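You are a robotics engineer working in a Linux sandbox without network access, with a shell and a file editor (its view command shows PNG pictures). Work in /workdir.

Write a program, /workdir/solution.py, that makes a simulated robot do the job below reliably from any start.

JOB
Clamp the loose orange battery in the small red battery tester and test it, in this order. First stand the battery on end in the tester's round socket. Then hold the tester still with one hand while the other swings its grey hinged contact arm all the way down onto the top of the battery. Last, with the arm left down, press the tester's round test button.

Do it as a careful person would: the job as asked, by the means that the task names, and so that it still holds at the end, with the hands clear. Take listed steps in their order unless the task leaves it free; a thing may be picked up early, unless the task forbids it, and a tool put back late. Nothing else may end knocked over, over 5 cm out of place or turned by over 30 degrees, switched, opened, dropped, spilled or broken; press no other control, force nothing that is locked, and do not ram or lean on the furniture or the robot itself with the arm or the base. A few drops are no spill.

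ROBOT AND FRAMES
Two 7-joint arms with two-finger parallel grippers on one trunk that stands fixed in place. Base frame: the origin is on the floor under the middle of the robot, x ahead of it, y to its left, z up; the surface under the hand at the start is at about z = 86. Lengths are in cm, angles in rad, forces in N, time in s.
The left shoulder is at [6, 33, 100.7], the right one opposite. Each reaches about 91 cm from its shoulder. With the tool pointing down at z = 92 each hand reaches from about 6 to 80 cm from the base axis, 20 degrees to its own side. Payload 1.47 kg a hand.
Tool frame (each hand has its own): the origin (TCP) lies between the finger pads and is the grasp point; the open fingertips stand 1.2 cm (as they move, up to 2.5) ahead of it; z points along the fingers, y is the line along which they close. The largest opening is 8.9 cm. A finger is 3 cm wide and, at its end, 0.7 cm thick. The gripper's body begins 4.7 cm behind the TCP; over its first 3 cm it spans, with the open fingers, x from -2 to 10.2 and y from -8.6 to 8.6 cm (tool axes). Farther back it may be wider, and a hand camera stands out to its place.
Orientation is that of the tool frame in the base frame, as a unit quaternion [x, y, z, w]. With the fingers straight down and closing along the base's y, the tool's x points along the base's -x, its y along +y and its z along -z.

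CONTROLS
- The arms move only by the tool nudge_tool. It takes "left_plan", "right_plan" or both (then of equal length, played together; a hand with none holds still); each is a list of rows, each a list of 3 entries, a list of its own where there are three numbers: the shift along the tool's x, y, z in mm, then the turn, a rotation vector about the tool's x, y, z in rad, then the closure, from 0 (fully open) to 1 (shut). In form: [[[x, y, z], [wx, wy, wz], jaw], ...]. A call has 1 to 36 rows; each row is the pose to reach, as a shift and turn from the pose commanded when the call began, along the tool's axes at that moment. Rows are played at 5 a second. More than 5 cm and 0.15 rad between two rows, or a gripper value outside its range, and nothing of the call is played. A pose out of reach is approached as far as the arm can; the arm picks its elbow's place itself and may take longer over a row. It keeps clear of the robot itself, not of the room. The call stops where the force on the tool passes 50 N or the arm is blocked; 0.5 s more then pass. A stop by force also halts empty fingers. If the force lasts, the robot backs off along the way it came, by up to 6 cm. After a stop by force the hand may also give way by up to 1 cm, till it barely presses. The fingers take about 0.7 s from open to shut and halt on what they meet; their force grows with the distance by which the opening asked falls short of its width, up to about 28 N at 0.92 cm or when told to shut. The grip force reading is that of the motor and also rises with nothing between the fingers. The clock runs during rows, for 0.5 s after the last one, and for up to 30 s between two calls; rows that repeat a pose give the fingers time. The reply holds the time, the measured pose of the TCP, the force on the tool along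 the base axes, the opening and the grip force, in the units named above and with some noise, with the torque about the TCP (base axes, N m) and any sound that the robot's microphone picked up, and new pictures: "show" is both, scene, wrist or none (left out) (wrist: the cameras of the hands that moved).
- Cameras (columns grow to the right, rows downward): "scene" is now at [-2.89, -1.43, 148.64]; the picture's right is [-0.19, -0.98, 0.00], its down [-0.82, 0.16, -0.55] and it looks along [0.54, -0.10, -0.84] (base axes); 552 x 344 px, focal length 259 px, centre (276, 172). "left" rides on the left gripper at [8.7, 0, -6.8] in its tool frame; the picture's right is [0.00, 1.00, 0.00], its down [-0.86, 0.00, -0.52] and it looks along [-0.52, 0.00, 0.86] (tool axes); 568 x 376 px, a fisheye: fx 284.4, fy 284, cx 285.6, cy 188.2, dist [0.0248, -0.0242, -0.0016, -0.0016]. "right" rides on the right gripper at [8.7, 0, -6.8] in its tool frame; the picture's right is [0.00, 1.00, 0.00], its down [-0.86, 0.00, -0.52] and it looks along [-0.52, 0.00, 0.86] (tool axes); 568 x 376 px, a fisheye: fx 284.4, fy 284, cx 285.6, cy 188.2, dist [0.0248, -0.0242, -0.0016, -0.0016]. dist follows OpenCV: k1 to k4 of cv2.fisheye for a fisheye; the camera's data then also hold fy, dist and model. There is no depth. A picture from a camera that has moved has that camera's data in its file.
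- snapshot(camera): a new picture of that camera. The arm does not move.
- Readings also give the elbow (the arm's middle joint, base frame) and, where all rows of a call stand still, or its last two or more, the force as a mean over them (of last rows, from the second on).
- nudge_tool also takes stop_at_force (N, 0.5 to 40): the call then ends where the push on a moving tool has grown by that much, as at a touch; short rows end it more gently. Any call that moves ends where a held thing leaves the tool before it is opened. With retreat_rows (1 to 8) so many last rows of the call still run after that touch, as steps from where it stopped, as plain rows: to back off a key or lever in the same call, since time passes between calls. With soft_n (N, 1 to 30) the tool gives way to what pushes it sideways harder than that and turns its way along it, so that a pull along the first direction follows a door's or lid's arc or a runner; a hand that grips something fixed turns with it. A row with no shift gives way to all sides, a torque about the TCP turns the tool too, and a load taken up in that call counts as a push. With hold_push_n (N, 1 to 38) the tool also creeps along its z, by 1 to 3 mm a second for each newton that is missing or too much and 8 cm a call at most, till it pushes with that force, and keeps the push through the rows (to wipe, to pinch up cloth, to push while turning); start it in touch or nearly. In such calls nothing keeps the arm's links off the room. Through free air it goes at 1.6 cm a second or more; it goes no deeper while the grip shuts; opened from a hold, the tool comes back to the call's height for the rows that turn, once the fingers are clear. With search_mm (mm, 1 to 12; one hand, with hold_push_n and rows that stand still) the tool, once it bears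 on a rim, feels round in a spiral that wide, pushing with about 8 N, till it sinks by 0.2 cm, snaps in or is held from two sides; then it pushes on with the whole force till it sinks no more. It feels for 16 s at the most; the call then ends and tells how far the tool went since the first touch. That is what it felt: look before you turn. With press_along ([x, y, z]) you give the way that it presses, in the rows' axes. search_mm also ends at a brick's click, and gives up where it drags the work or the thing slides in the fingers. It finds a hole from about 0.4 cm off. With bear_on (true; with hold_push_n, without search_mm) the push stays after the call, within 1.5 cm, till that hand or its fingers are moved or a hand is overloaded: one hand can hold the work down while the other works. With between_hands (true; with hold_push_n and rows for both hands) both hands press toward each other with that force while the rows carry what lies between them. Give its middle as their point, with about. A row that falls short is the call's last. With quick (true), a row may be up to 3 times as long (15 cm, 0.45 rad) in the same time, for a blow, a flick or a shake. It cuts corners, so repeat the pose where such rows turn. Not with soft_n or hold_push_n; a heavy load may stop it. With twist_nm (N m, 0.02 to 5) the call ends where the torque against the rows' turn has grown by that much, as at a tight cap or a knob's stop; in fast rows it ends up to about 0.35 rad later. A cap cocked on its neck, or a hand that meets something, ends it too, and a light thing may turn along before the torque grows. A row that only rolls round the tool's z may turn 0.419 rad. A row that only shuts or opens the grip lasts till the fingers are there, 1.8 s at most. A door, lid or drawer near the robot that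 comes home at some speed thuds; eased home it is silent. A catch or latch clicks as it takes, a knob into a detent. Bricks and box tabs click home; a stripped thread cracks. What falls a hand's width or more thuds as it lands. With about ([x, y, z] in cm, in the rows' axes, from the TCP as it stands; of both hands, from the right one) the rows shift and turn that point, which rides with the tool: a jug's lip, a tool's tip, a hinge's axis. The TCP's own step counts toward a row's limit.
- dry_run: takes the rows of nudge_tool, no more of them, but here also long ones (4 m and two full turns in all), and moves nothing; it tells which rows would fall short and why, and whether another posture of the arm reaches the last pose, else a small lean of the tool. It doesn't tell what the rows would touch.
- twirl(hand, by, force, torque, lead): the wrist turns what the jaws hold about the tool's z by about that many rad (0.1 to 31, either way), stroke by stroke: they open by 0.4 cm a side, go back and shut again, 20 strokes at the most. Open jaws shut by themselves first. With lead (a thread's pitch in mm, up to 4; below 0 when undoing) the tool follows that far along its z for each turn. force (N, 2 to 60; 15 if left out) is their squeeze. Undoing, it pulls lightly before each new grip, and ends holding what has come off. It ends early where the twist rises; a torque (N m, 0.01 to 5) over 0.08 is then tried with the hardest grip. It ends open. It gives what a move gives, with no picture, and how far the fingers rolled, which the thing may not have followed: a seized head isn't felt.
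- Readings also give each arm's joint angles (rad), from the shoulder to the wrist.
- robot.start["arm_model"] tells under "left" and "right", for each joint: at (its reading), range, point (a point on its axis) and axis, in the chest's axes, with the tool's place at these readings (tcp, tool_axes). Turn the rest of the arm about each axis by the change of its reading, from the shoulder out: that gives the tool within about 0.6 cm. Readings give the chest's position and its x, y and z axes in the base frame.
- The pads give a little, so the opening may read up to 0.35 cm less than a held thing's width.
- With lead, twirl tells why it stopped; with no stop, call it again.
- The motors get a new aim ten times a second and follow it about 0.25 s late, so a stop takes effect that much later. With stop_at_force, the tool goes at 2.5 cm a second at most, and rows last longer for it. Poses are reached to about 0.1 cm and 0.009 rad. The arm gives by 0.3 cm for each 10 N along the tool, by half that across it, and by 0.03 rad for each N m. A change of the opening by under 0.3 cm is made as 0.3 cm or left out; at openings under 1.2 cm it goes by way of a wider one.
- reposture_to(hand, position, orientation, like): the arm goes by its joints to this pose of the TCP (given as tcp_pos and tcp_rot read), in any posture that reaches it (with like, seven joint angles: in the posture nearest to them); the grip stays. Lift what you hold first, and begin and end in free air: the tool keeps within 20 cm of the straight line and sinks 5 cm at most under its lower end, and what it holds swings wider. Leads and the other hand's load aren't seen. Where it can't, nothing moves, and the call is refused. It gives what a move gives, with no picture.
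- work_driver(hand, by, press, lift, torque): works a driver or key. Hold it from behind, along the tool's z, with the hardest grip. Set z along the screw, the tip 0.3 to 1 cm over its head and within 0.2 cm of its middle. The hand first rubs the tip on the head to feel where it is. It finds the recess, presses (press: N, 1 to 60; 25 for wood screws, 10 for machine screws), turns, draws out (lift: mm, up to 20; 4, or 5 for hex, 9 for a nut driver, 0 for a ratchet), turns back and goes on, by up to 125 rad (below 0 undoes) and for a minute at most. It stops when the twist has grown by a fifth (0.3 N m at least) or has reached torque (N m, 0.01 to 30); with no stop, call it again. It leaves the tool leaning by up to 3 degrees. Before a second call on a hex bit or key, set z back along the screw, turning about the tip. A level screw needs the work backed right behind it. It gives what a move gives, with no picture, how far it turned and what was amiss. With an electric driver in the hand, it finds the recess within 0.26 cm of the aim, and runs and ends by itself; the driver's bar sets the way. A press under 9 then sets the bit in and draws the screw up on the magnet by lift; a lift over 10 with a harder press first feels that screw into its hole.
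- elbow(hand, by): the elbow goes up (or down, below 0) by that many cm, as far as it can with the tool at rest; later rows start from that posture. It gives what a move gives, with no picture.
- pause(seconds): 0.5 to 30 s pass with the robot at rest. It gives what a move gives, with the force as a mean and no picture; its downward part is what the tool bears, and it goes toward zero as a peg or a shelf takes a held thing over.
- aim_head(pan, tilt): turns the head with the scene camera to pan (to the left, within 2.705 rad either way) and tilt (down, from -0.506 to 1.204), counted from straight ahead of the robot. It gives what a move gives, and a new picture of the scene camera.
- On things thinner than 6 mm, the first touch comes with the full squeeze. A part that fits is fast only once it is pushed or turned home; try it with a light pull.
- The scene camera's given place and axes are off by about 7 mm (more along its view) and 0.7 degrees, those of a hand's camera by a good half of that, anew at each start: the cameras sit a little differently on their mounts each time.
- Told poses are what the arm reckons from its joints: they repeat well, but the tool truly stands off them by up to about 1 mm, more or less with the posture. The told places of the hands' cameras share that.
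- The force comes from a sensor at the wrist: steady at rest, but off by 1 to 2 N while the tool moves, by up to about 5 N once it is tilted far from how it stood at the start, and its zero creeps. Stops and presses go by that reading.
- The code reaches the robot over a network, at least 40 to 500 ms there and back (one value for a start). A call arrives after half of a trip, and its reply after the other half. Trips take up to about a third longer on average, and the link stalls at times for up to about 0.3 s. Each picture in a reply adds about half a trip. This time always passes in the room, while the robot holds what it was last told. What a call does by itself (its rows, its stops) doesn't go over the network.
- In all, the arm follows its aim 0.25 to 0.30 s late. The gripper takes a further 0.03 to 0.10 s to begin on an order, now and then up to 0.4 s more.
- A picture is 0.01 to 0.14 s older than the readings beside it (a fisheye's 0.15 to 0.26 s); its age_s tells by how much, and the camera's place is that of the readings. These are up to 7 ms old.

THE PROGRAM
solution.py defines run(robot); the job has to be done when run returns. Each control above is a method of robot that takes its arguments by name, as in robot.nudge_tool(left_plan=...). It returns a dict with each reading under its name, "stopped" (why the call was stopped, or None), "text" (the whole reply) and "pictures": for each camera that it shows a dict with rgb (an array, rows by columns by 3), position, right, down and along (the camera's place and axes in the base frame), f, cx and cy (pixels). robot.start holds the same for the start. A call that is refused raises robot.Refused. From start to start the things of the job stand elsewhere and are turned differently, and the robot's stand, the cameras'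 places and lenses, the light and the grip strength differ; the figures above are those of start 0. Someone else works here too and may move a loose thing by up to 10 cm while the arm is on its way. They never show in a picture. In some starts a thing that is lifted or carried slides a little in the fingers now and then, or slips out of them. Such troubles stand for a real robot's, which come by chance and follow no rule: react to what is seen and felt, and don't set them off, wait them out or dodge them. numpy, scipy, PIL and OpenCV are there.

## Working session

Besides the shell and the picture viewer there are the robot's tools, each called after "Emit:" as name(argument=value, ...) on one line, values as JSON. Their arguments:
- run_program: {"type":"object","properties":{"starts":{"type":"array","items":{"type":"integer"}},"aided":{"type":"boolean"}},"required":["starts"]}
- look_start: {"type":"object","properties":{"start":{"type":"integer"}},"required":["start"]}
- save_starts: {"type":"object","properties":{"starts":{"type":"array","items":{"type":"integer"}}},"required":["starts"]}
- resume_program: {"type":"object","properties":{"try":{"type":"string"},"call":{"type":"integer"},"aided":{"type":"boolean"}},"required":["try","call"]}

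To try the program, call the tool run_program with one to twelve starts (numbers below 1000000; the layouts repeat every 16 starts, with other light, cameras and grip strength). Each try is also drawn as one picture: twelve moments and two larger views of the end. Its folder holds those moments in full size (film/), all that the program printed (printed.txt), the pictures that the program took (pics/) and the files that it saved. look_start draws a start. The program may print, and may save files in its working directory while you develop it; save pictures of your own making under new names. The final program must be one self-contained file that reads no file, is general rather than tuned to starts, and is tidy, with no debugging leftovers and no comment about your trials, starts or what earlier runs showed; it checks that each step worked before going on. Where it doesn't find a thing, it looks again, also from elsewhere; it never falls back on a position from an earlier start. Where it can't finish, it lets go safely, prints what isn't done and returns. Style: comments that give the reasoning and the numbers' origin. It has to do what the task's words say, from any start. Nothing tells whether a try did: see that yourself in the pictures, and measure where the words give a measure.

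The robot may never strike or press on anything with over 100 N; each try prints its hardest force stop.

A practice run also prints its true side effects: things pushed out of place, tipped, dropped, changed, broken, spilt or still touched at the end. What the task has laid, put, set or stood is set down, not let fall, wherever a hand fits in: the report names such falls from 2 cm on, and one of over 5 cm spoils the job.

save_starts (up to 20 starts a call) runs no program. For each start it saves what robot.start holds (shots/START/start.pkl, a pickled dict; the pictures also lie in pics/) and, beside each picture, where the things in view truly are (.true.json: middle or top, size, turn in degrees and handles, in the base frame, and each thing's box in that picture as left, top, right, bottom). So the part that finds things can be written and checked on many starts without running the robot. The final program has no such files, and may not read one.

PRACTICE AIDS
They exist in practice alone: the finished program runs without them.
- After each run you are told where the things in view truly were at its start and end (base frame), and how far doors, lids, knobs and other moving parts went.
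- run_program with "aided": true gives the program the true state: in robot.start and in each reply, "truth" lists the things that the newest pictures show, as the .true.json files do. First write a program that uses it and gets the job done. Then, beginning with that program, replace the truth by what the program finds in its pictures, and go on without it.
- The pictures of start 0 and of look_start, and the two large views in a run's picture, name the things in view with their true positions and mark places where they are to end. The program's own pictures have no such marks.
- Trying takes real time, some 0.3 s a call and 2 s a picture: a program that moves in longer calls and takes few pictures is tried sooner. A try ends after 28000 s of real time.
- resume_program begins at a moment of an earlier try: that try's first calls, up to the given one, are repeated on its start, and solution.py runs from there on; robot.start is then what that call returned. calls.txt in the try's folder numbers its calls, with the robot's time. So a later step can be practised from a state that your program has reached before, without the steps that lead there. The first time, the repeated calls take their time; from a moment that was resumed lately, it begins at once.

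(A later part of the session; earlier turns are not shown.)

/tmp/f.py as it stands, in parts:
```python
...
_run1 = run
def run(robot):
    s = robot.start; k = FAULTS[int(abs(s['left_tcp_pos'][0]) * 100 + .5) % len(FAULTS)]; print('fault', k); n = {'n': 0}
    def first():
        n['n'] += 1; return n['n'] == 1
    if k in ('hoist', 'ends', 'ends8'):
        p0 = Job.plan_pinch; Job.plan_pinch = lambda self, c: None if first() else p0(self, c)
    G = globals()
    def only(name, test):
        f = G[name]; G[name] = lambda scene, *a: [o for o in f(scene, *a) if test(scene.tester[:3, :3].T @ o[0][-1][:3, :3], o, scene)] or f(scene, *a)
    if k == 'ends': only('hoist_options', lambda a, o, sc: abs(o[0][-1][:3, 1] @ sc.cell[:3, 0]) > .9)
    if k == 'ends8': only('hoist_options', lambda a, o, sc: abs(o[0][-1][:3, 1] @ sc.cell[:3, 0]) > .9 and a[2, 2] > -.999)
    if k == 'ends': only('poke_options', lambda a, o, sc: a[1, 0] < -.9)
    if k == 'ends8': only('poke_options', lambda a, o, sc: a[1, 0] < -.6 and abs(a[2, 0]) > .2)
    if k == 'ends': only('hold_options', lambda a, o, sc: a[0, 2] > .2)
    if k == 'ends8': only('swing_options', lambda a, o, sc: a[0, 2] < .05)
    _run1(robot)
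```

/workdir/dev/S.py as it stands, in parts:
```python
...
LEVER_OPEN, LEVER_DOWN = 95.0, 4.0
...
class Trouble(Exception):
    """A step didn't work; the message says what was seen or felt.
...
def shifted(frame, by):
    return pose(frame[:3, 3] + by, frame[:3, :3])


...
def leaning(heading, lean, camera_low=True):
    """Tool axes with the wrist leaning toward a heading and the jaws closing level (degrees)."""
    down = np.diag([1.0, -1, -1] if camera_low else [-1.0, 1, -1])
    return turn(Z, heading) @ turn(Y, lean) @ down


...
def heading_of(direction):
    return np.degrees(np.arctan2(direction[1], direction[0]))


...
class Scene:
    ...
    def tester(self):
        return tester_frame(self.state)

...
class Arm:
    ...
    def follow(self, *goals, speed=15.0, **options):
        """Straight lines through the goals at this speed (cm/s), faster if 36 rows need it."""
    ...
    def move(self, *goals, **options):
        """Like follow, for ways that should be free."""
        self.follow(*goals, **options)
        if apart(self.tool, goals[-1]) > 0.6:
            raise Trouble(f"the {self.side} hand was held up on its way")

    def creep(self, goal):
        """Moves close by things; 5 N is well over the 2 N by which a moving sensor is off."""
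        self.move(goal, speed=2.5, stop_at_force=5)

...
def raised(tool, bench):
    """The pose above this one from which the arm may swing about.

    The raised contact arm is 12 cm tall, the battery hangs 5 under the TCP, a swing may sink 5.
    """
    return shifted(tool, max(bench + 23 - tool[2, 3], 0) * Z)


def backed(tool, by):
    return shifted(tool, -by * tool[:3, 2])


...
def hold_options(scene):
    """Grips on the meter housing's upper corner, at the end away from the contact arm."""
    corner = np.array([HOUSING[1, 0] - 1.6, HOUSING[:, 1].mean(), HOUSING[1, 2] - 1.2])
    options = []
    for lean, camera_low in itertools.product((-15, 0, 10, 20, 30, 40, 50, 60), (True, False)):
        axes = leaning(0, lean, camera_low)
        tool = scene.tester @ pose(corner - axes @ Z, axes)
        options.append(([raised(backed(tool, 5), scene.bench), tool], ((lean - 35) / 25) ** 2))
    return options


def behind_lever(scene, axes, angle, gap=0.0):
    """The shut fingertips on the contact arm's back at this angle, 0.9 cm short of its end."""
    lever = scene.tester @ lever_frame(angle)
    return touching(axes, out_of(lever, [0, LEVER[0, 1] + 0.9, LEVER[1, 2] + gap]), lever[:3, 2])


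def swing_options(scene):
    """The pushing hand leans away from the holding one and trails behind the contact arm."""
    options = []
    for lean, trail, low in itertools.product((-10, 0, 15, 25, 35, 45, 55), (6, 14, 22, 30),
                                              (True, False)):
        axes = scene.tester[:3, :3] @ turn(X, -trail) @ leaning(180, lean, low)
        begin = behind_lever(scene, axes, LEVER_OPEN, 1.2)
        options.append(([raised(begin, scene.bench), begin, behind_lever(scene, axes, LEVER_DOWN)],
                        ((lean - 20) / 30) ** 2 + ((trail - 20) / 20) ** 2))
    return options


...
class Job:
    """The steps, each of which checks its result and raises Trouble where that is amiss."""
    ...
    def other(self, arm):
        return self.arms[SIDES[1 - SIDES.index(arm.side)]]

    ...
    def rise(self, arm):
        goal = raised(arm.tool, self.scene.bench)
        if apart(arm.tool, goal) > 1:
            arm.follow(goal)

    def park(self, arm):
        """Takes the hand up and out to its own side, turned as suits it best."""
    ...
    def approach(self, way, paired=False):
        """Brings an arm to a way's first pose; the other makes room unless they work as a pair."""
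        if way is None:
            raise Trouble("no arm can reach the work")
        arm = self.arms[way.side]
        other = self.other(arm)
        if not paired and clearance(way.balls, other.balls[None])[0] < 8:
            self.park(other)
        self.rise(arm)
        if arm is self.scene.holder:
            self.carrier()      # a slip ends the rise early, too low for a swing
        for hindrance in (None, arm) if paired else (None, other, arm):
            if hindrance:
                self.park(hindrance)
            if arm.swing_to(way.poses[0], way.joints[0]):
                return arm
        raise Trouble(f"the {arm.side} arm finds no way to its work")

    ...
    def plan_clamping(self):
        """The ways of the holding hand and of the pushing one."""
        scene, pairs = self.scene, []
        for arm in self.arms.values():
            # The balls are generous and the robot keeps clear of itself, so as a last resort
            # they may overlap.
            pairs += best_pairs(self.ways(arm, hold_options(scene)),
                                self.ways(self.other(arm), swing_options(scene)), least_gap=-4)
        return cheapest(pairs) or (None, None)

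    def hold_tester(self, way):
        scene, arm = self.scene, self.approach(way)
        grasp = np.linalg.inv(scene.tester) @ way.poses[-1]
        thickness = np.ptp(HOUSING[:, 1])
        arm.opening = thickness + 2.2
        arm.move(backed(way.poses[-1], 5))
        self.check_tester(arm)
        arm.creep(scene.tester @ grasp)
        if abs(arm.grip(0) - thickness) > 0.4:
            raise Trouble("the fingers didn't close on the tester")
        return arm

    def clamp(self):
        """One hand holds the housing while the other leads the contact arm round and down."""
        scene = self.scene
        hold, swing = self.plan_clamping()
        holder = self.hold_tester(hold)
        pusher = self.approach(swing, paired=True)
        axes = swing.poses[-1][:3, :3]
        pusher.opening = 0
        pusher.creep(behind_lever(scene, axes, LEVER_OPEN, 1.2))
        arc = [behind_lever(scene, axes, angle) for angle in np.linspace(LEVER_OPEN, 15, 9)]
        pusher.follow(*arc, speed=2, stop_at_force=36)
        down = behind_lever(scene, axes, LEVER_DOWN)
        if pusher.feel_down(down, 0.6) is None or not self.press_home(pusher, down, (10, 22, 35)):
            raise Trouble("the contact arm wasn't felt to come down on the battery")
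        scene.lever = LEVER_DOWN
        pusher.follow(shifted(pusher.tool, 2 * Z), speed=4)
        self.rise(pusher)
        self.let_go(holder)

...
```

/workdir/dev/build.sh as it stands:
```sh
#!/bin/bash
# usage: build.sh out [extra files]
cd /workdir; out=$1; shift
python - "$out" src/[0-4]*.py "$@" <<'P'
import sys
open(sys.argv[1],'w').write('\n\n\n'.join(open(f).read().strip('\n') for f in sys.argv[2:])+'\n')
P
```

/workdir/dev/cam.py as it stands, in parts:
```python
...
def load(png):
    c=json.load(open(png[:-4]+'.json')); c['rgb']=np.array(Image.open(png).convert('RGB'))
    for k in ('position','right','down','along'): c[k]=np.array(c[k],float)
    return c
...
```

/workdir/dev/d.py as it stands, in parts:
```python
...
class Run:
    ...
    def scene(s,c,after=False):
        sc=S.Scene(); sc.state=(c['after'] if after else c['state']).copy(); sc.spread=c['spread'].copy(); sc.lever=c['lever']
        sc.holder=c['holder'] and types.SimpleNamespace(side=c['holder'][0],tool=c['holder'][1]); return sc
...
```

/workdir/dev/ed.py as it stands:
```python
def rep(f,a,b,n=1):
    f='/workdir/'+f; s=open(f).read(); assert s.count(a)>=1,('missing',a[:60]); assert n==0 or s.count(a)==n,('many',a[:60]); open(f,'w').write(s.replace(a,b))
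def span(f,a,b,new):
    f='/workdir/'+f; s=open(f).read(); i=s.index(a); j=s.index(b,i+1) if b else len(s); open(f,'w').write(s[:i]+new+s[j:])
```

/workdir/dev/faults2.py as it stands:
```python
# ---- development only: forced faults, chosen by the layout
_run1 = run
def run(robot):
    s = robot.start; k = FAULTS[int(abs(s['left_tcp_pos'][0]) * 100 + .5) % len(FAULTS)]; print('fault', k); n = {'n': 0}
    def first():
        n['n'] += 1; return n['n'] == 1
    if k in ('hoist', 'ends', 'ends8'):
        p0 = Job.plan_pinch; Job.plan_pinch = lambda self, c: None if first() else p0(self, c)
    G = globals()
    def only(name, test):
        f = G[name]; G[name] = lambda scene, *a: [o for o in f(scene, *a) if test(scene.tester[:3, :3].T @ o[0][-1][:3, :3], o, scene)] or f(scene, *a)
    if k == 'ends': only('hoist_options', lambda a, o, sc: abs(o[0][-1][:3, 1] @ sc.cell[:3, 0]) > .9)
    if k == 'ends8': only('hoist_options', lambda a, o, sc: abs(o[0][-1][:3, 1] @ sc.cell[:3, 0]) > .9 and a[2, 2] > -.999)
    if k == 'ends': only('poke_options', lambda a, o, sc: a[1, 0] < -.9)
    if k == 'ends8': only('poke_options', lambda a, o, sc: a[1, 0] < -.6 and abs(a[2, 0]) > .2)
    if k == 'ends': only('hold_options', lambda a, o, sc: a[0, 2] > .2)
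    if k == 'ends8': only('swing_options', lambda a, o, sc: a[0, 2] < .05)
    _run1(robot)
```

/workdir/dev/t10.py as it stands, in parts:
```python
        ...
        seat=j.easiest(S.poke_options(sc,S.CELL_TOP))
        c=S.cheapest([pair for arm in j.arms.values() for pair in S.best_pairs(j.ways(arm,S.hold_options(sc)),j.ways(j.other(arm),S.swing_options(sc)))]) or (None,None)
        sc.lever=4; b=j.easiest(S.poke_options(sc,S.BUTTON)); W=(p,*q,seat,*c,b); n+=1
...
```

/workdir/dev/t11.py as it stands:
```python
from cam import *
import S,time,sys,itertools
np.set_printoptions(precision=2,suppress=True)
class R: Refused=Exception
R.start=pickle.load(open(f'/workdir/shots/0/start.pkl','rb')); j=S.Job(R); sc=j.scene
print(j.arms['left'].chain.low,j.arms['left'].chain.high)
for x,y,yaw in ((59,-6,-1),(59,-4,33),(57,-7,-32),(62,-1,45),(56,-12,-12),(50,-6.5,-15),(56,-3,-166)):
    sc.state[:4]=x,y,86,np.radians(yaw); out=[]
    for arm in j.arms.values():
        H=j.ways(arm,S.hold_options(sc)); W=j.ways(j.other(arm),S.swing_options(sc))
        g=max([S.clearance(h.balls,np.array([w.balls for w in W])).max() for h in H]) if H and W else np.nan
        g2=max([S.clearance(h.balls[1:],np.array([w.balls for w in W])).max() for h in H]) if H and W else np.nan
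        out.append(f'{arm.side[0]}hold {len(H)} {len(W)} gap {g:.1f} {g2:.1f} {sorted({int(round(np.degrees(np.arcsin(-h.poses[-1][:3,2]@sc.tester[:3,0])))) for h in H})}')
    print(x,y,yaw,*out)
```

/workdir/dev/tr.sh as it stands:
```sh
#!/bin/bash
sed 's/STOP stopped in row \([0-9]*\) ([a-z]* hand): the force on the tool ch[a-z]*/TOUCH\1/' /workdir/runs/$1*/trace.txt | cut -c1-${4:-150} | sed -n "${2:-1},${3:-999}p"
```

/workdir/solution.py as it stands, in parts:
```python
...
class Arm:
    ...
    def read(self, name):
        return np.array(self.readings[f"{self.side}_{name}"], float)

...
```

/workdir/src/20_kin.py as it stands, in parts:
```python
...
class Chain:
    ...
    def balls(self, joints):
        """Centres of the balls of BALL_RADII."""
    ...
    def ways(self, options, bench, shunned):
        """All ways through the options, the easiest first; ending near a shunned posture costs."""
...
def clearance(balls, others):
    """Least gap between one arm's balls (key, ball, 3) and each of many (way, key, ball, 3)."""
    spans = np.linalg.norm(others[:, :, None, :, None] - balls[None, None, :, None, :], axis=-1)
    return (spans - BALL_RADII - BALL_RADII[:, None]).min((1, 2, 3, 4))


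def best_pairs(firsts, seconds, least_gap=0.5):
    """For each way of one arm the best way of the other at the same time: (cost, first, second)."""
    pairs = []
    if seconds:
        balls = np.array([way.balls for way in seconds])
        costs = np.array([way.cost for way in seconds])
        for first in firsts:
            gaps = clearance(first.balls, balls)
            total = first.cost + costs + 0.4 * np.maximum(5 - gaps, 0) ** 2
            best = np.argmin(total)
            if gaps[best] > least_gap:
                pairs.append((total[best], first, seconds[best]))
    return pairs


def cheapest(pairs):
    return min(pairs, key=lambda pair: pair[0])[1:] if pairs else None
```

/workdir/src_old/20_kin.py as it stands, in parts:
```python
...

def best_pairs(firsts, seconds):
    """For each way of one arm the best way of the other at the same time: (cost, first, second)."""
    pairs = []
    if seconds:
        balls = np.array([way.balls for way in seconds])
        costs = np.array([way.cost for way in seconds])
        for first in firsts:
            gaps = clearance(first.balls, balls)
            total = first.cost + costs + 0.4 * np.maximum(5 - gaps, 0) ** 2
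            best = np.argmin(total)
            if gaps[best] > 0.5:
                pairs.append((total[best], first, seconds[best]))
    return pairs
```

Emit:
run_program(starts=[4,0,6,2], aided=true)

```text
start 4: the program ran to its end; ended at 331 s after 233 calls; force stops 0; side effects: none; picture: runs/023_start4/film.png
truly, at the start (base frame, cm): rechargeable battery middle [42.5, 7.0, 86.7], turned -90.0 degrees; tester slot top [46.4, -6.3, 87.9], turned -15.0 degrees; battery tester middle [50.0, -6.5, 90.2], turned -15.0 degrees; battery tester contact arm middle [47.0, -4.1, 95.6], turned to 95.0 degrees (shut 0.0, open 95.0); battery tester test button middle [51.5, -8.4, 87.7], slid to -0.0 (shut 0.0, open 0.2); rechargeable battery middle [39.5, -30.0, 86.7], turned -90.0 degrees; rolled socks middle [58.5, -42.0, 88.3]; middle bench drawer middle [47.2, -13.3, 72.2], slid to 0.0 (shut 0.0, open 32.8); checked tea towel middle [67.7, 19.8, 86.1], its own corners [[55.5, 32.3, 86.1], [55.0, 8.5, 86.1], [79.1, 7.8, 86.1], [79.6, 31.7, 86.1]], 100% lying open
truly, at the end (base frame, cm): rechargeable battery middle [46.4, -6.5, 90.5], turned 83.0 degrees; tester slot top [46.4, -6.4, 87.9], turned -15.0 degrees; battery tester middle [50.0, -6.6, 90.2], turned -15.0 degrees; battery tester contact arm middle [47.0, -4.3, 95.6], turned to 95.0 degrees (shut 0.0, open 95.0); battery tester test button middle [51.6, -8.5, 87.7], slid to -0.0 (shut 0.0, open 0.2); rechargeable battery middle [39.5, -30.0, 86.7], turned -90.0 degrees; rolled socks middle [58.5, -42.0, 88.3]; press stud middle [59.0, -55.8, 86.6], turned -90.0 degrees
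truly, parts that move: battery tester contact arm turns from 0 (shut) to 95 (open) degrees: 95 at the start, 95 to 95 on the way, 95 at the end; battery tester test button slides from 0 (shut) to 2 (open) mm: -0 at the start, -0 to -0 on the way, -0 at the end; middle bench drawer slides from 0 (shut) to 328 (open) mm: 0 at the start, 0 to 0 on the way, 0 at the end; battery charger power switch slides from 0 (shut) to 12 (open) mm: 0 at the start, 0 to 0 on the way, 0 at the end; battery charger fast switch slides from 0 (shut) to 12 (open) mm: 0 at the start, 0 to 0 on the way, 0 at the end; wind-up lantern power switch slides from 0 (shut) to 12 (open) mm: -0 at the start, -0 to -0 on the way, -0 at the end; left bench drawer slides from 0 (shut) to 328 (open) mm: 0 at the start, 0 to 0 on the way, 0 at the end; battery charger contact arm turns from 0 (shut) to 95 (open) degrees: 95 at the start, 95 to 95 on the way, 95 at the end
fault ends
pecks 1 peck[ 0.02  0.02 -0.63] home -0.14
12 x Trying to swing the contact arm down: the left arm finds no way to its work
1 x Not done: swing the

start 0: the program ran to its end; ended at 248 s after 121 calls; force stops 0; side effects: none; picture: runs/023_start0/film.png
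truly, at the start (base frame, cm): rechargeable battery middle [37.5, 7.0, 86.7], turned -90.0 degrees; tester slot top [42.2, -5.6, 87.9], turned -167.0 degrees; battery tester middle [39.0, -7.1, 90.2], turned -167.0 degrees; battery tester contact arm middle [42.7, -7.8, 95.6], turned to 95.0 degrees (shut 0.0, open 95.0); battery tester test button middle [36.7, -6.1, 87.7], slid to -0.0 (shut 0.0, open 0.2); rechargeable battery middle [34.5, -30.0, 86.7], turned -90.0 degrees; checked tea towel middle [62.7, 19.8, 86.1], its own corners [[50.5, 32.3, 86.1], [50.0, 8.5, 86.1], [74.1, 7.8, 86.1], [74.6, 31.7, 86.1]], 100% lying open; rolled socks middle [53.5, -42.0, 88.3]
truly, at the end (base frame, cm): rechargeable battery middle [42.2, -5.6, 90.5], turned 147.0 degrees; tester slot top [42.3, -5.6, 87.9], turned -167.0 degrees; battery tester middle [39.0, -7.1, 90.2], turned -167.0 degrees; battery tester contact arm middle [42.2, -5.3, 93.5], turned to 4.6 degrees (shut 0.0, open 95.0); battery tester test button middle [36.8, -6.1, 87.7], slid to -0.0 (shut 0.0, open 0.2); rechargeable battery middle [34.5, -30.0, 86.7], turned -90.0 degrees; rolled socks middle [53.5, -42.0, 88.3]; press stud middle [54.0, -55.8, 86.6], turned -90.0 degrees; press stud middle [54.7, -59.0, 86.6], turned -90.0 degrees; press stud middle [54.0, -62.2, 86.6], turned -90.0 degrees; press stud middle [57.6, -57.9, 86.6], turned -90.0 degrees; press stud middle [59.0, -54.3, 86.6], turned -90.0 degrees; stud tray middle [57.0, -59.0, 86.6], turned -90.0 degrees; press stud middle [56.2, -61.4, 86.6], turned -90.0 degrees; stud press lever middle [60.4, -77.0, 112.7], turned to -0.0 degrees (shut 0.0, open 28.0); press stud middle [57.6, -59.7, 86.6], turned -90.0 degrees
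truly, parts that move: battery tester contact arm turns from 0 (shut) to 95 (open) degrees: 95 at the start, 3.7 to 95 on the way, 4.6 at the end; battery tester test button slides from 0 (shut) to 2 (open) mm: -0 at the start, -0 to 2 on the way, -0 at the end; stud press lever turns from 0 (shut) to 28 (open) degrees: -0 at the start, -0 to -0 on the way, -0 at the end; middle bench drawer slides from 0 (shut) to 328 (open) mm: 0 at the start, 0 to 0 on the way, 0 at the end; battery charger power switch slides from 0 (shut) to 12 (open) mm: 0 at the start, 0 to 0 on the way, 0 at the end; wind-up lantern power switch slides from 0 (shut) to 12 (open) mm: -0 at the start, -0 to -0 on the way, -0 at the end; battery charger fast switch slides from 0 (shut) to 12 (open) mm: 0 at the start, 0 to 0 on the way, 0 at the end; felt pads drawer slides from 0 (shut) to 105 (open) mm: 0 at the start, 0 to 0 on the way, 0 at the end
fault ends8
pecks 1 peck[-0.03  0.01 -0.64] home -0.24 home -0.13
1 x Trying to pick the battery up: the battery isn't seen where it lay
1 x Done: the battery is

start 6: the program ran to its end; ended at 329 s after 217 calls; force stops 0; side effects: none; picture: runs/023_start6/film.png
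truly, at the start (base frame, cm): rechargeable battery middle [42.5, 12.0, 86.7], turned -90.0 degrees; tester slot top [50.4, -7.0, 87.9], turned 41.0 degrees; battery tester middle [52.5, -4.1, 90.2], turned 41.0 degrees; battery tester contact arm middle [48.9, -5.3, 95.6], turned to 95.0 degrees (shut 0.0, open 95.0); battery tester test button middle [55.0, -3.9, 87.7], slid to -0.0 (shut 0.0, open 0.2); rechargeable battery middle [39.5, -25.0, 86.7], turned -90.0 degrees; rolled socks middle [58.5, -37.0, 88.3]; checked tea towel middle [67.7, 24.8, 86.1], its own corners [[55.5, 37.3, 86.1], [55.0, 13.5, 86.1], [79.1, 12.8, 86.1], [79.6, 36.7, 86.1]], 100% lying open
truly, at the end (base frame, cm): rechargeable battery middle [50.4, -7.1, 90.5], turned 142.0 degrees; tester slot top [50.4, -7.1, 87.9], turned 42.0 degrees; battery tester middle [52.5, -4.2, 90.2], turned 42.0 degrees; battery tester contact arm middle [48.9, -5.4, 95.6], turned to 95.0 degrees (shut 0.0, open 95.0); battery tester test button middle [54.9, -4.0, 87.7], slid to -0.0 (shut 0.0, open 0.2); rechargeable battery middle [39.5, -25.0, 86.7], turned -90.0 degrees; rolled socks middle [58.5, -37.0, 88.3]; press stud middle [59.0, -50.8, 86.6], turned -90.0 degrees; press stud middle [59.7, -54.0, 86.6], turned -90.0 degrees; press stud middle [59.0, -57.2, 86.6], turned -90.0 degrees
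truly, parts that move: battery tester contact arm turns from 0 (shut) to 95 (open) degrees: 95 at the start, 95 to 95 on the way, 95 at the end; battery tester test button slides from 0 (shut) to 2 (open) mm: -0 at the start, -0 to -0 on the way, -0 at the end; middle bench drawer slides from 0 (shut) to 328 (open) mm: 0 at the start, 0 to 0 on the way, 0 at the end; battery charger power switch slides from 0 (shut) to 12 (open) mm: 0 at the start, 0 to 0 on the way, 0 at the end; battery charger fast switch slides from 0 (shut) to 12 (open) mm: 0 at the start, 0 to 0 on the way, 0 at the end; stud press lever turns from 0 (shut) to 28 (open) degrees: -0 at the start, -0 to -0 on the way, -0 at the end; battery charger contact arm turns from 0 (shut) to 95 (open) degrees: 95 at the start, 95 to 95 on the way, 95 at the end; left bench drawer slides from 0 (shut) to 328 (open) mm: 0 at the start, 0 to 0 on the way, 0 at the end
fault ends
pecks 1 peck[ 0.08 -0.02 -0.59] home -0.25
1 x Trying to pick the battery up: the battery has slipped out of the fingers
11 x Trying to swing the contact arm down: the right arm finds no way to its work
1 x Not done: swing the

start 2: the program ran to its end; ended at 262 s after 128 calls; force stops 0; side effects: none; picture: runs/023_start2/film.png
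truly, at the start (base frame, cm): rechargeable battery middle [37.5, 2.0, 86.7], turned -90.0 degrees; tester slot top [43.9, -3.1, 87.9], turned -141.0 degrees; battery tester middle [41.7, -5.9, 90.2], turned -141.0 degrees; battery tester contact arm middle [45.3, -4.9, 95.6], turned to 95.0 degrees (shut 0.0, open 95.0); battery tester test button middle [39.2, -6.0, 87.7], slid to -0.0 (shut 0.0, open 0.2); rechargeable battery middle [34.5, -35.0, 86.7], turned -90.0 degrees; checked tea towel middle [62.7, 14.8, 86.1], its own corners [[50.5, 27.3, 86.1], [50.0, 3.5, 86.1], [74.1, 2.8, 86.1], [74.6, 26.7, 86.1]], 100% lying open; rolled socks middle [53.5, -47.0, 88.3]; middle bench drawer middle [42.2, -18.3, 72.2], slid to 0.0 (shut 0.0, open 32.8)
truly, at the end (base frame, cm): rechargeable battery middle [48.8, -6.9, 90.5], turned -34.0 degrees; tester slot top [48.8, -6.8, 87.9], turned -135.0 degrees; battery tester middle [46.8, -9.8, 90.2], turned -135.0 degrees; battery tester contact arm middle [50.4, -8.4, 95.6], turned to 94.8 degrees (shut 0.0, open 95.0); battery tester test button middle [44.4, -10.2, 87.7], slid to -0.0 (shut 0.0, open 0.2); rechargeable battery middle [34.5, -35.0, 86.7], turned -90.0 degrees; rolled socks middle [53.5, -47.0, 88.3]; press stud middle [54.0, -60.8, 86.6], turned -90.0 degrees; press stud middle [54.7, -64.0, 86.6], turned -90.0 degrees; rolled socks middle [62.5, -47.0, 88.6]; press stud middle [59.0, -59.3, 86.6], turned -90.0 degrees; press stud middle [54.0, -67.2, 86.6], turned -90.0 degrees
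truly, parts that move: battery tester contact arm turns from 0 (shut) to 95 (open) degrees: 95 at the start, 94.7 to 95 on the way, 94.8 at the end; battery tester test button slides from 0 (shut) to 2 (open) mm: -0 at the start, -0 to -0 on the way, -0 at the end; middle bench drawer slides from 0 (shut) to 328 (open) mm: 0 at the start, 0 to 0 on the way, 0 at the end; battery charger power switch slides from 0 (shut) to 12 (open) mm: 0 at the start, 0 to 0 on the way, 0 at the end; wind-up lantern power switch slides from 0 (shut) to 12 (open) mm: -0 at the start, -0 to -0 on the way, -0 at the end; left bench drawer slides from 0 (shut) to 328 (open) mm: 0 at the start, 0 to 0 on the way, 0 at the end; wind-up lantern crank turns from 0 (shut) to 360 (open) degrees: -0 at the start, -0 to -0 on the way, -0 at the end; clothes peg jaw turns from 0 (shut) to 17 (open) degrees: -0 at the start, -0 to -0 on the way, -0 at the end
fault ends
pecks 3 peck[-0.06 -0.08 -0.07] peck[-0.03  0.08 -0.59] home -0.23
1 x Trying to pick the battery up: the tester isn't seen where it stood
11 x Trying to swing the contact arm down: no arm can reach the work
1 x Not done: swing the
```

```bash
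cd /workdir/dev && grep -m2 REFUSED ../runs/023_start4/trace.txt | cut -c1-300; grep "TRUTH\|Trying" ../runs/023_start2/trace.txt | head -5 | cut -c1-110; grep -B7 "Trying" ../runs/023_start0/trace.txt | cut -c1-130; python - <<'E'
from ed import *
P='src/45_plans.py'; K='src/20_kin.py'; J='src/50_job.py'
rep(K,"def best_pairs(firsts, seconds, least_gap=0.5):","def best_pairs(firsts, seconds):")
rep(K,"gaps[best] > least_gap","gaps[best] > 0.5")
span(J,"        scene, pairs = self.scene, []","    def hold_tester",'''        scene, pairs = self.scene, []
        for arm in self.arms.values():
            pairs += best_pairs(self.ways(arm, hold_options(scene)),
                                self.ways(self.other(arm), swing_options(scene)))
        return cheapest(pairs) or (None, None)

''')
rep(P,'''        options.append(([raised(begin, scene.bench), begin, behind_lever(scene, axes, LEVER_DOWN)],
                        ((lean - 20) / 30) ** 2 + ((trail - 20) / 20) ** 2))
''','''        end = behind_lever(scene, axes, LEVER_DOWN)
        cost = ((lean - 20) / 30) ** 2 + ((trail - 20) / 20) ** 2
        # It comes from straight above, or from further out where the holding hand is too near.
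        for aside in (0, 8):
            above = raised(shifted(begin, -aside * scene.tester[:3, 0]), scene.bench)
            options.append(([above, begin, end], cost + aside / 20))
''')
rep(J,'''        pusher.follow(shifted(pusher.tool, 2 * Z), speed=4)
        self.rise(pusher)
''','''        pusher.follow(shifted(pusher.tool, 2 * Z), speed=4)
        pusher.follow(swing.poses[0])
''')
rep('dev/t10.py',"S.cheapest([pair for arm in j.arms.values() for pair in S.best_pairs(j.ways(arm,S.hold_options(sc)),j.ways(j.other(arm),S.swing_options(sc)))]) or (None,None)","j.plan_clamping()")
E
./build.sh dev/S.py src/50_job.py; time python t11.py | cut -c1-120
```

```text
#107 reposture_to left REFUSED it found no way there; nothing moved
#108 reposture_to left REFUSED it found no way there; nothing moved
   TRUTH ery:([37.5, 2.0, 86.7], -90.0, 90) ter:([41.7, -5.9, 90.2], -141.0, 0) arm:95.0 ton:-0.0
   TRUTH ery:([37.5, 2.0, 86.7], -90.0, 90) ter:([46.9, -9.8, 90.2], -135.0, 0) arm:94.7 ton:-0.0
   TRUTH ery:([37.6, 2.0, 86.7], -90.0, 90) ter:([46.9, -9.8, 90.2], -135.0, 0) arm:94.7 ton:-0.0
Trying to pick the battery up: the tester isn't seen where it stood
   TRUTH ery:([48.8, -6.7, 106.6], -35.0, 1) ter:([46.9, -9.8, 90.2], -135.0, 0) arm:94.7 ton:-0.0
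#30 51.1 nudge l [37.5   5.85 99.65] F [0.2, -0.1, 0.0] g 7.18    
   tester l False 1.00/10 [38.91 -7.1  85.98] -167.3 [-0.15  0.13 -0.42]
   cell l True score 1.00 1.00/60  [37.48  6.93 86.7 ] [-1.  0. -0.] 
#33 58.2 nudge l [37.52  5.82 91.15] F [0.2, -0.3, 0.1] g 7.18 s=5   
   TRUTH ery:([32.9, 12.2, 86.7], 3.0, 90) ter:([39.0, -7.1, 90.2], -167.0, 0) arm:95.0 ton:-0.0
   tester l False 1.00/15 [38.9  -7.09 85.98] -167.4 [-0.2   0.11 -0.43]
   cell l True score 0.56 0.81/44 MOVED [32.91 12.16 86.7 ] [-0.06  1.    0.  ] 
Trying to pick the battery up: the battery isn't seen where it lay
[-3.05 -2.02 -3.05 -0.05 -3.05 -1.66 -3.05] [3.05 2.06 3.05 3.16 3.05 3.11 3.05]
59 -6 -1 lhold 9 441 gap -0.2 -0.2 [-15] rhold 18 488 gap 2.2 2.2 [-15, 0]
59 -4 33 lhold 9 474 gap -0.2 -0.2 [-15] rhold 12 496 gap -0.7 -0.7 [-15, 0]
57 -7 -32 lhold 8 342 gap -5.0 -5.0 [-15] rhold 18 445 gap 2.2 2.2 [-15, 0]
62 -1 45 lhold 8 453 gap -0.2 -0.2 [-15] rhold 9 448 gap -4.2 -4.2 [-15]
56 -12 -12 lhold 9 486 gap -1.4 -1.4 [-15] rhold 27 454 gap 3.3 3.3 [-15, 0, 10]
50 -6.5 -15 lhold 18 495 gap 1.1 1.5 [-15, 0] rhold 27 472 gap 3.3 3.3 [-15, 0, 10]
56 -3 -166 lhold 63 85 gap 2.6 4.0 [0, 10, 20, 30, 40, 50, 60] rhold 78 0 gap nan nan [-15, 0, 10, 20, 30, 40, 50, 60]
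real	0m12.157s
user	0m9.520s
sys	0m0.779s
```

```bash
cd /workdir && n=$(grep -n "TRUTH" runs/023_start2/trace.txt | sed -n 2p | cut -d: -f1); dev/tr.sh 023_start2 $((n-9)) $((n+6)) 140; ls runs/023_start2/pics | grep png | head -14 | tr '\n' ' '
```

```text
#22 39.8 nudge r [ 38.63   3.07 109.19] F [1.0, 0.9, -0.5] g 8.88    
#23 42.3 repos r [ 30.01 -46.03 118.14] F [0.0, -0.1, 0.1] g 8.88    dq 0.02
#24 44.9 repos l [ 35.16   2.16 109.22] F [-0.2, -0.4, -0.1] g 8.88    dq 0.04
#25 46.8 nudge l [ 35.11   2.07 106.66] F [0.1, -0.2, 0.0] g 8.88    
   cell l True score 0.90 0.98/59  [37.56  2.02 86.72] [-1. -0. -0.] 
   way left 3.1
#28 50.3 nudge l [ 35.08   2.   108.99] F [0.3, 0.1, 0.1] g 8.88    
#29 53.4 repos l [ 37.58   2.77 109.12] F [0.3, -0.3, 0.0] g 8.88    dq 0.03
#30 55.2 nudge l [37.59  2.9  99.44] F [0.4, -0.3, -0.1] g 5.88    
   TRUTH ery:([37.5, 2.0, 86.7], -90.0, 90) ter:([46.9, -9.8, 90.2], -135.0, 0) arm:94.7 ton:-0.0
   tester l False 0.07/6 [41.72 -5.87 86.02] -140.8 [ 0.13 -0.24  0.37]
   cell l True score 1.00 1.00/60  [37.55  2.03 86.73] [-1. -0. -0.] 
#33 62.5 nudge l [37.56  2.76 91.  ] F [0.6, 0.0, 0.3] g 5.88 s=5   
   tester l False 0.03/3 [41.71 -5.86 86.03] -140.8 [ 0.1  -0.27  0.36]
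   cell l True score 0.99 1.00/60  [37.55  2.02 86.73] [-1. -0. -0.] 
#36 67.0 nudge l [37.53  2.88 89.32] F [0.7, -0.2, 0.5] g 5.88 s=5   
000_left.png 000_right.png 000_scene.png 006_left.png 012_left.png 020_right.png 026_right.png 034_left.png 041_left.png 045_left.png 069_left.png 076_right.png 082_right.png 088_right.png 
```

```bash
cd /workdir/dev && python - <<'E'
from ed import *
P='src/45_plans.py'; K='src/20_kin.py'; J='src/50_job.py'
rep(P,"for lean, camera_low in itertools.product((-15, 0, 10, 20, 30, 40, 50, 60), (True, False)):\n        axes = leaning(0, lean, camera_low)","for lean, low in itertools.product((-12, -6, 0, 10, 20, 30, 40, 50, 60), (True, False)):\n        axes = leaning(0, lean, low)")
rep(J,'''        raise Trouble(f"the {arm.side} arm finds no way to its work")''','''        arm.shunned.append(way.joints[-1])
        raise Trouble(f"the {arm.side} arm finds no way to its work")''')
E
./build.sh dev/S.py src/50_job.py; python t11.py | cut -c1-120;  (timeout 540 python t10.py 3 6 > /tmp/a.txt &  timeout 540 python t10.py 4 6 > /tmp/b.txt; wait); cat /tmp/a.txt /tmp/b.txt
```

```text
[-3.05 -2.02 -3.05 -0.05 -3.05 -1.66 -3.05] [3.05 2.06 3.05 3.16 3.05 3.11 3.05]
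59 -6 -1 lhold 9 441 gap 0.2 0.2 [-12] rhold 27 488 gap 2.2 2.2 [-12, -6, 0]
59 -4 33 lhold 18 474 gap 1.2 1.2 [-12, -6] rhold 20 496 gap -0.7 -0.7 [-12, -6, 0]
57 -7 -32 lhold 8 342 gap -4.5 -4.5 [-12] rhold 27 445 gap 2.2 2.2 [-12, -6, 0]
62 -1 45 lhold 16 453 gap 1.2 1.2 [-12, -6] rhold 17 448 gap -4.1 -4.1 [-12, -6]
56 -12 -12 lhold 9 486 gap -0.9 -0.9 [-12] rhold 36 454 gap 3.3 3.3 [-12, -6, 0, 10]
50 -6.5 -15 lhold 27 495 gap 1.1 1.5 [-12, -6, 0] rhold 36 472 gap 3.3 3.3 [-12, -6, 0, 10]
56 -3 -166 lhold 72 85 gap 2.6 4.0 [-6, 0, 10, 20, 30, 40, 50, 60] rhold 86 0 gap nan nan [-12, -6, 0, 10, 20, 30, 40, 5
6 [60. -8.] 50 [43. 12.] 180 gap 20.3  r0.8 r2.9 l2.3 r2.3 NONE NONE r3.3
6 [61. -7.] 50 [43. 12.] 180 gap 21.0  r0.8 r2.0 l3.0 r3.3 NONE NONE r4.0
7 [38.  3.] 172 [37.  7.] 179 gap 0.0  NONE NONE NONE l0.2 l0.6 r0.6 l0.3
89 3
2 [ 47. -11.] -133 [37.  2.] 181 gap 10.2  r0.9 r0.2 l2.7 r0.2 NONE NONE r0.2
4 [46.  0.] -13 [43.  6.] 179 gap 1.3  NONE NONE NONE l0.4 r1.0 l1.5 l0.7
89 2
```

```bash
cd /workdir/dev && python - <<'E'
from ed import *
P='src/45_plans.py'; K='src/20_kin.py'; J='src/50_job.py'
rep(P,'''        options.append(([raised(backed(tool, 5), scene.bench), tool], ((lean - 35) / 25) ** 2))
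''','''        # Up high the arm reaches less far, so it may also come in from the robot's side.
        for shift, cost in ((0 * X, 0), (-8 * X, 1)):
            options.append(([raised(shifted(backed(tool, 5), shift), scene.bench), tool],
                            cost + ((lean - 35) / 25) ** 2))
''')
span(P,"        cost = ((lean - 20) / 30) ** 2",None,'''        # It comes from above, from clear of the holding hand, or from the robot's side.
        for shift, cost in ((0 * X, 0), (-8 * scene.tester[:3, 0], 0.5), (-8 * X, 1)):
            options.append(([raised(shifted(begin, shift), scene.bench), begin, end],
                            cost + ((lean - 20) / 30) ** 2 + ((trail - 20) / 20) ** 2))
    return options
''')
rep(J,'''            pairs += best_pairs(self.ways(arm, hold_options(scene)),
                                self.ways(self.other(arm), swing_options(scene)))
''','''            # The pusher comes only once the holder is at its last pose, and leaves before it.
            holds = [way._replace(balls=way.balls[-1:])
                     for way in self.ways(arm, hold_options(scene))]
            pairs += best_pairs(holds, self.ways(self.other(arm), swing_options(scene)))
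''')
rep(J,'''        pusher.creep(behind_lever(scene, axes, LEVER_OPEN, 1.2))
''','''        begin = behind_lever(scene, axes, LEVER_OPEN, 1.2)
        pusher.move(shifted(begin, 4 * Z), speed=5)
        pusher.creep(begin)
''')
rep(J,'''        pusher.follow(shifted(pusher.tool, 2 * Z), speed=4)
        pusher.follow(swing.poses[0])
''','''        pusher.follow(shifted(pusher.tool, 2 * Z), speed=4)
        pusher.follow(swing.poses[0])
        self.park(pusher)
''')
E
./build.sh dev/S.py src/50_job.py; cat > t12.py <<'E'
from cam import *
import S,time,sys
class R: Refused=Exception
R.start=pickle.load(open(f'/workdir/shots/0/start.pkl','rb')); j=S.Job(R); sc=j.scene
def ang(w): 
    a=sc.tester[:3,:3].T@w.poses[-1][:3,:3]; return '%s%.1f %d/%d/%d'%(w.side[0],w.cost,S.heading_of(a[:,0]),round(np.degrees(np.arcsin(-a[0,2]))),round(np.degrees(np.arctan2(-a[1,2],-a[2,2]))))
for x,y,yaw in ((60,-8,50),(61,-7,50),(47,-11,-133),(46.9,-9.8,-135),(50,-12,-140),(56,-3,-166),(54,-10,-166),(59,-6,-1),(62,-1,45),(39,-7,-167),(50,-6.5,-15),(52.5,-4,41),(23,0,-38),(35,-20,112)):
    sc.state[:4]=x,y,86,np.radians(yaw); t=time.time(); h,p=j.plan_clamping()
    print(x,y,yaw,*([ang(h),'|',ang(p),'gap %.1f'%S.clearance(h.balls,p.balls[None])[0]] if h else ['NONE']),'%.0fs'%(time.time()-t))
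E
python t12.py
```

```text
60 -8 50 l2.5 0/30/0 | r1.1 -170/-35/14 gap 3.8 4s
61 -7 50 l2.9 0/30/0 | r1.1 -170/-35/14 gap 3.8 3s
47 -11 -133 r1.0 0/40/0 | l2.4 -175/-35/6 gap 2.9 2s
46.9 -9.8 -135 r2.4 0/50/0 | l2.1 -177/-25/6 gap 3.5 2s
50 -12 -140 l3.5 0/50/0 | r1.1 180/0/6 gap 3.4 1s
56 -3 -166 l1.6 0/50/0 | r1.3 180/0/6 gap 3.5 1s
54 -10 -166 l0.5 0/40/0 | r1.0 -174/-15/22 gap 2.8 1s
59 -6 -1 r3.2 0/10/0 | l2.4 -174/-45/6 gap 2.9 2s
62 -1 45 l3.2 0/30/0 | r1.7 13/-45/14 gap 3.8 3s
39 -7 -167 l0.5 0/40/0 | r0.3 -173/-25/14 gap 3.6 4s
50 -6.5 -15 r1.9 0/30/0 | l1.0 -170/-35/14 gap 3.8 4s
52.5 -4 41 l0.8 0/30/0 | r1.4 -165/-35/22 gap 3.6 4s
23 0 -38 r0.3 0/40/0 | l0.9 -176/-15/14 gap 3.2 7s
35 -20 112 l0.8 -180/40/0 | r1.7 -166/-45/14 gap 4.1 3s
```

```bash
cd /workdir/dev && python - <<'E'
s=open('faults2.py').read()
s=s[:s.index("    if k == 'ends': only('hold_options'")]+'''    only('hold_options', lambda a, o, sc: (o[0][0] - backed(o[0][1], 5))[0, 3] < -7)
    only('swing_options', lambda a, o, sc: (o[0][0] - o[0][1])[0, 3] < -7.999)
    _run1(robot)
'''
open('faults2.py','w').write(s)
E
(echo "FAULTS = ['ends','none','ends8','ends','ends8','ends']"; cat faults2.py) > /tmp/f.py; ./build.sh solution.py src/50_job.py dev/trace.py /tmp/f.py
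```

```text
(no output)
```

Emit:
run_program(starts=[2,6,5], aided=true)

```text
start 2: the program ran to its end; ended at 315 s after 150 calls; force stops 0; side effects: none; picture: runs/024_start2/film.png
truly, at the start (base frame, cm): rechargeable battery middle [37.5, 2.0, 86.7], turned -90.0 degrees; tester slot top [43.9, -3.1, 87.9], turned -141.0 degrees; battery tester middle [41.7, -5.9, 90.2], turned -141.0 degrees; battery tester contact arm middle [45.3, -4.9, 95.6], turned to 95.0 degrees (shut 0.0, open 95.0); battery tester test button middle [39.2, -6.0, 87.7], slid to -0.0 (shut 0.0, open 0.2); rechargeable battery middle [34.5, -35.0, 86.7], turned -90.0 degrees; checked tea towel middle [62.7, 14.8, 86.1], its own corners [[50.5, 27.3, 86.1], [50.0, 3.5, 86.1], [74.1, 2.8, 86.1], [74.6, 26.7, 86.1]], 100% lying open; rolled socks middle [53.5, -47.0, 88.3]; middle bench drawer middle [42.2, -18.3, 72.2], slid to 0.0 (shut 0.0, open 32.8)
truly, at the end (base frame, cm): rechargeable battery middle [35.0, -6.7, 90.5], turned -32.0 degrees; tester slot top [35.1, -6.7, 87.9], turned -153.0 degrees; battery tester middle [32.3, -8.9, 90.2], turned -153.0 degrees; battery tester contact arm middle [34.9, -6.3, 93.5], turned to 4.8 degrees (shut 0.0, open 95.0); battery tester test button middle [29.9, -8.6, 87.7], slid to -0.0 (shut 0.0, open 0.2); rechargeable battery middle [34.5, -35.0, 86.7], turned -90.0 degrees; rolled socks middle [53.5, -47.0, 88.3]; press stud middle [54.0, -60.8, 86.6], turned -90.0 degrees; press stud middle [54.7, -64.0, 86.6], turned -90.0 degrees; rolled socks middle [62.5, -47.0, 88.6]; press stud middle [59.0, -59.3, 86.6], turned -90.0 degrees; press stud middle [54.0, -67.2, 86.6], turned -90.0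 degrees
truly, parts that move: battery tester contact arm turns from 0 (shut) to 95 (open) degrees: 95 at the start, 3.4 to 95 on the way, 4.8 at the end; battery tester test button slides from 0 (shut) to 2 (open) mm: -0 at the start, -0 to 2 on the way, -0 at the end; middle bench drawer slides from 0 (shut) to 328 (open) mm: 0 at the start, 0 to 0 on the way, 0 at the end; battery charger power switch slides from 0 (shut) to 12 (open) mm: 0 at the start, 0 to 0 on the way, 0 at the end; wind-up lantern power switch slides from 0 (shut) to 12 (open) mm: -0 at the start, -0 to -0 on the way, -0 at the end; left bench drawer slides from 0 (shut) to 328 (open) mm: 0 at the start, 0 to 0 on the way, 0 at the end
fault ends
pecks 2 peck[-0.04 -0.08 -0.55] home -0.28 home -0.05
1 x Trying to pick the battery up: the tester isn't seen where it stood
1 x Done: the battery is

start 6: the program ran to its end; ended at 234 s after 129 calls; force stops 0; side effects: none; picture: runs/024_start6/film.png
truly, at the start (base frame, cm): rechargeable battery middle [42.5, 12.0, 86.7], turned -90.0 degrees; tester slot top [50.4, -7.0, 87.9], turned 41.0 degrees; battery tester middle [52.5, -4.1, 90.2], turned 41.0 degrees; battery tester contact arm middle [48.9, -5.3, 95.6], turned to 95.0 degrees (shut 0.0, open 95.0); battery tester test button middle [55.0, -3.9, 87.7], slid to -0.0 (shut 0.0, open 0.2); rechargeable battery middle [39.5, -25.0, 86.7], turned -90.0 degrees; rolled socks middle [58.5, -37.0, 88.3]; checked tea towel middle [67.7, 24.8, 86.1], its own corners [[55.5, 37.3, 86.1], [55.0, 13.5, 86.1], [79.1, 12.8, 86.1], [79.6, 36.7, 86.1]], 100% lying open
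truly, at the end (base frame, cm): rechargeable battery middle [50.5, -7.1, 90.5], turned 144.0 degrees; tester slot top [50.5, -7.1, 87.9], turned 42.0 degrees; battery tester middle [52.6, -4.2, 90.2], turned 42.0 degrees; battery tester contact arm middle [50.7, -7.3, 93.5], turned to 4.7 degrees (shut 0.0, open 95.0); battery tester test button middle [55.1, -3.9, 87.7], slid to -0.0 (shut 0.0, open 0.2); rechargeable battery middle [39.5, -25.0, 86.7], turned -90.0 degrees; rolled socks middle [58.5, -37.0, 88.3]; press stud middle [59.0, -50.8, 86.6], turned -90.0 degrees; press stud middle [59.7, -54.0, 86.6], turned -90.0 degrees; press stud middle [59.0, -57.2, 86.6], turned -90.0 degrees; stud press lever middle [65.4, -72.0, 112.7], turned to -0.0 degrees (shut 0.0, open 28.0)
truly, parts that move: battery tester contact arm turns from 0 (shut) to 95 (open) degrees: 95 at the start, 3.1 to 95 on the way, 4.7 at the end; battery tester test button slides from 0 (shut) to 2 (open) mm: -0 at the start, -0 to 2 on the way, -0 at the end; middle bench drawer slides from 0 (shut) to 328 (open) mm: 0 at the start, 0 to 0 on the way, 0 at the end; battery charger power switch slides from 0 (shut) to 12 (open) mm: 0 at the start, 0 to 0 on the way, 0 at the end; battery charger fast switch slides from 0 (shut) to 12 (open) mm: 0 at the start, 0 to 0 on the way, 0 at the end; stud press lever turns from 0 (shut) to 28 (open) degrees: -0 at the start, -0 to -0 on the way, -0 at the end; battery charger contact arm turns from 0 (shut) to 95 (open) degrees: 95 at the start, 95 to 95 on the way, 95 at the end; left bench drawer slides from 0 (shut) to 328 (open) mm: 0 at the start, 0 to 0 on the way, 0 at the end
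fault ends
pecks 1 peck[ 0.05 -0.   -0.55] home -0.28 home -0.08
1 x Trying to pick the battery up: the battery has slipped out of the fingers
1 x Done: the battery is

start 5: the program ran to its end; ended at 253 s after 126 calls; force stops 0; side effects: none; picture: runs/024_start5/film.png
truly, at the start (base frame, cm): rechargeable battery middle [37.5, 7.0, 86.7], turned -90.0 degrees; tester slot top [37.4, -13.0, 87.9], turned 112.0 degrees; battery tester middle [35.4, -10.0, 90.2], turned 112.0 degrees; battery tester contact arm middle [35.3, -13.8, 95.6], turned to 95.0 degrees (shut 0.0, open 95.0); battery tester test button middle [36.0, -7.6, 87.7], slid to -0.0 (shut 0.0, open 0.2); rechargeable battery middle [34.5, -30.0, 86.7], turned -90.0 degrees; rolled socks middle [53.5, -42.0, 88.3]
truly, at the end (base frame, cm): rechargeable battery middle [37.4, -13.0, 90.5], turned -140.0 degrees; tester slot top [37.4, -12.9, 87.9], turned 112.0 degrees; battery tester middle [35.4, -10.0, 90.2], turned 112.0 degrees; battery tester contact arm middle [37.7, -12.8, 93.5], turned to 5.1 degrees (shut 0.0, open 95.0); battery tester test button middle [36.0, -7.6, 87.7], slid to -0.0 (shut 0.0, open 0.2); rechargeable battery middle [34.5, -30.0, 86.7], turned -90.0 degrees; rolled socks middle [53.5, -42.0, 88.3]; press stud middle [54.0, -55.8, 86.6], turned -90.0 degrees; press stud middle [54.7, -59.0, 86.6], turned -90.0 degrees; press stud middle [54.0, -62.2, 86.6], turned -90.0 degrees; felt pads drawer middle [42.0, -85.5, 131.1], slid to 0.0 (shut 0.0, open 10.5); press stud middle [57.6, -57.9, 86.6], turned -90.0 degrees; press stud middle [59.0, -54.3, 86.6], turned -90.0 degrees; stud tray middle [57.0, -59.0, 86.6], turned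 -90.0 degrees; stud press lever middle [60.4, -77.0, 112.7], turned to -0.0 degrees (shut 0.0, open 28.0); press stud middle [56.2, -61.4, 86.6], turned -90.0 degrees
truly, parts that move: battery tester contact arm turns from 0 (shut) to 95 (open) degrees: 95 at the start, 3.5 to 95 on the way, 5.1 at the end; battery tester test button slides from 0 (shut) to 2 (open) mm: -0 at the start, -0 to 2 on the way, -0 at the end; stud press lever turns from 0 (shut) to 28 (open) degrees: -0 at the start, -0 to -0 on the way, -0 at the end; middle bench drawer slides from 0 (shut) to 328 (open) mm: 0 at the start, 0 to 0 on the way, 0 at the end; battery charger power switch slides from 0 (shut) to 12 (open) mm: 0 at the start, 0 to 0 on the way, 0 at the end; battery charger fast switch slides from 0 (shut) to 12 (open) mm: 0 at the start, 0 to 0 on the way, 0 at the end; felt pads drawer slides from 0 (shut) to 105 (open) mm: 0 at the start, 0 to 0 on the way, 0 at the end; battery charger contact arm turns from 0 (shut) to 95 (open) degrees: 95 at the start, 95 to 95 on the way, 95 at the end
fault none
pecks 1 peck[ 0.01 -0.06 -0.77] home -0.20 home -0.07
1 x Trying to stand it in the socket: the battery has slipped out of the fingers
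1 x Done: the battery is
```

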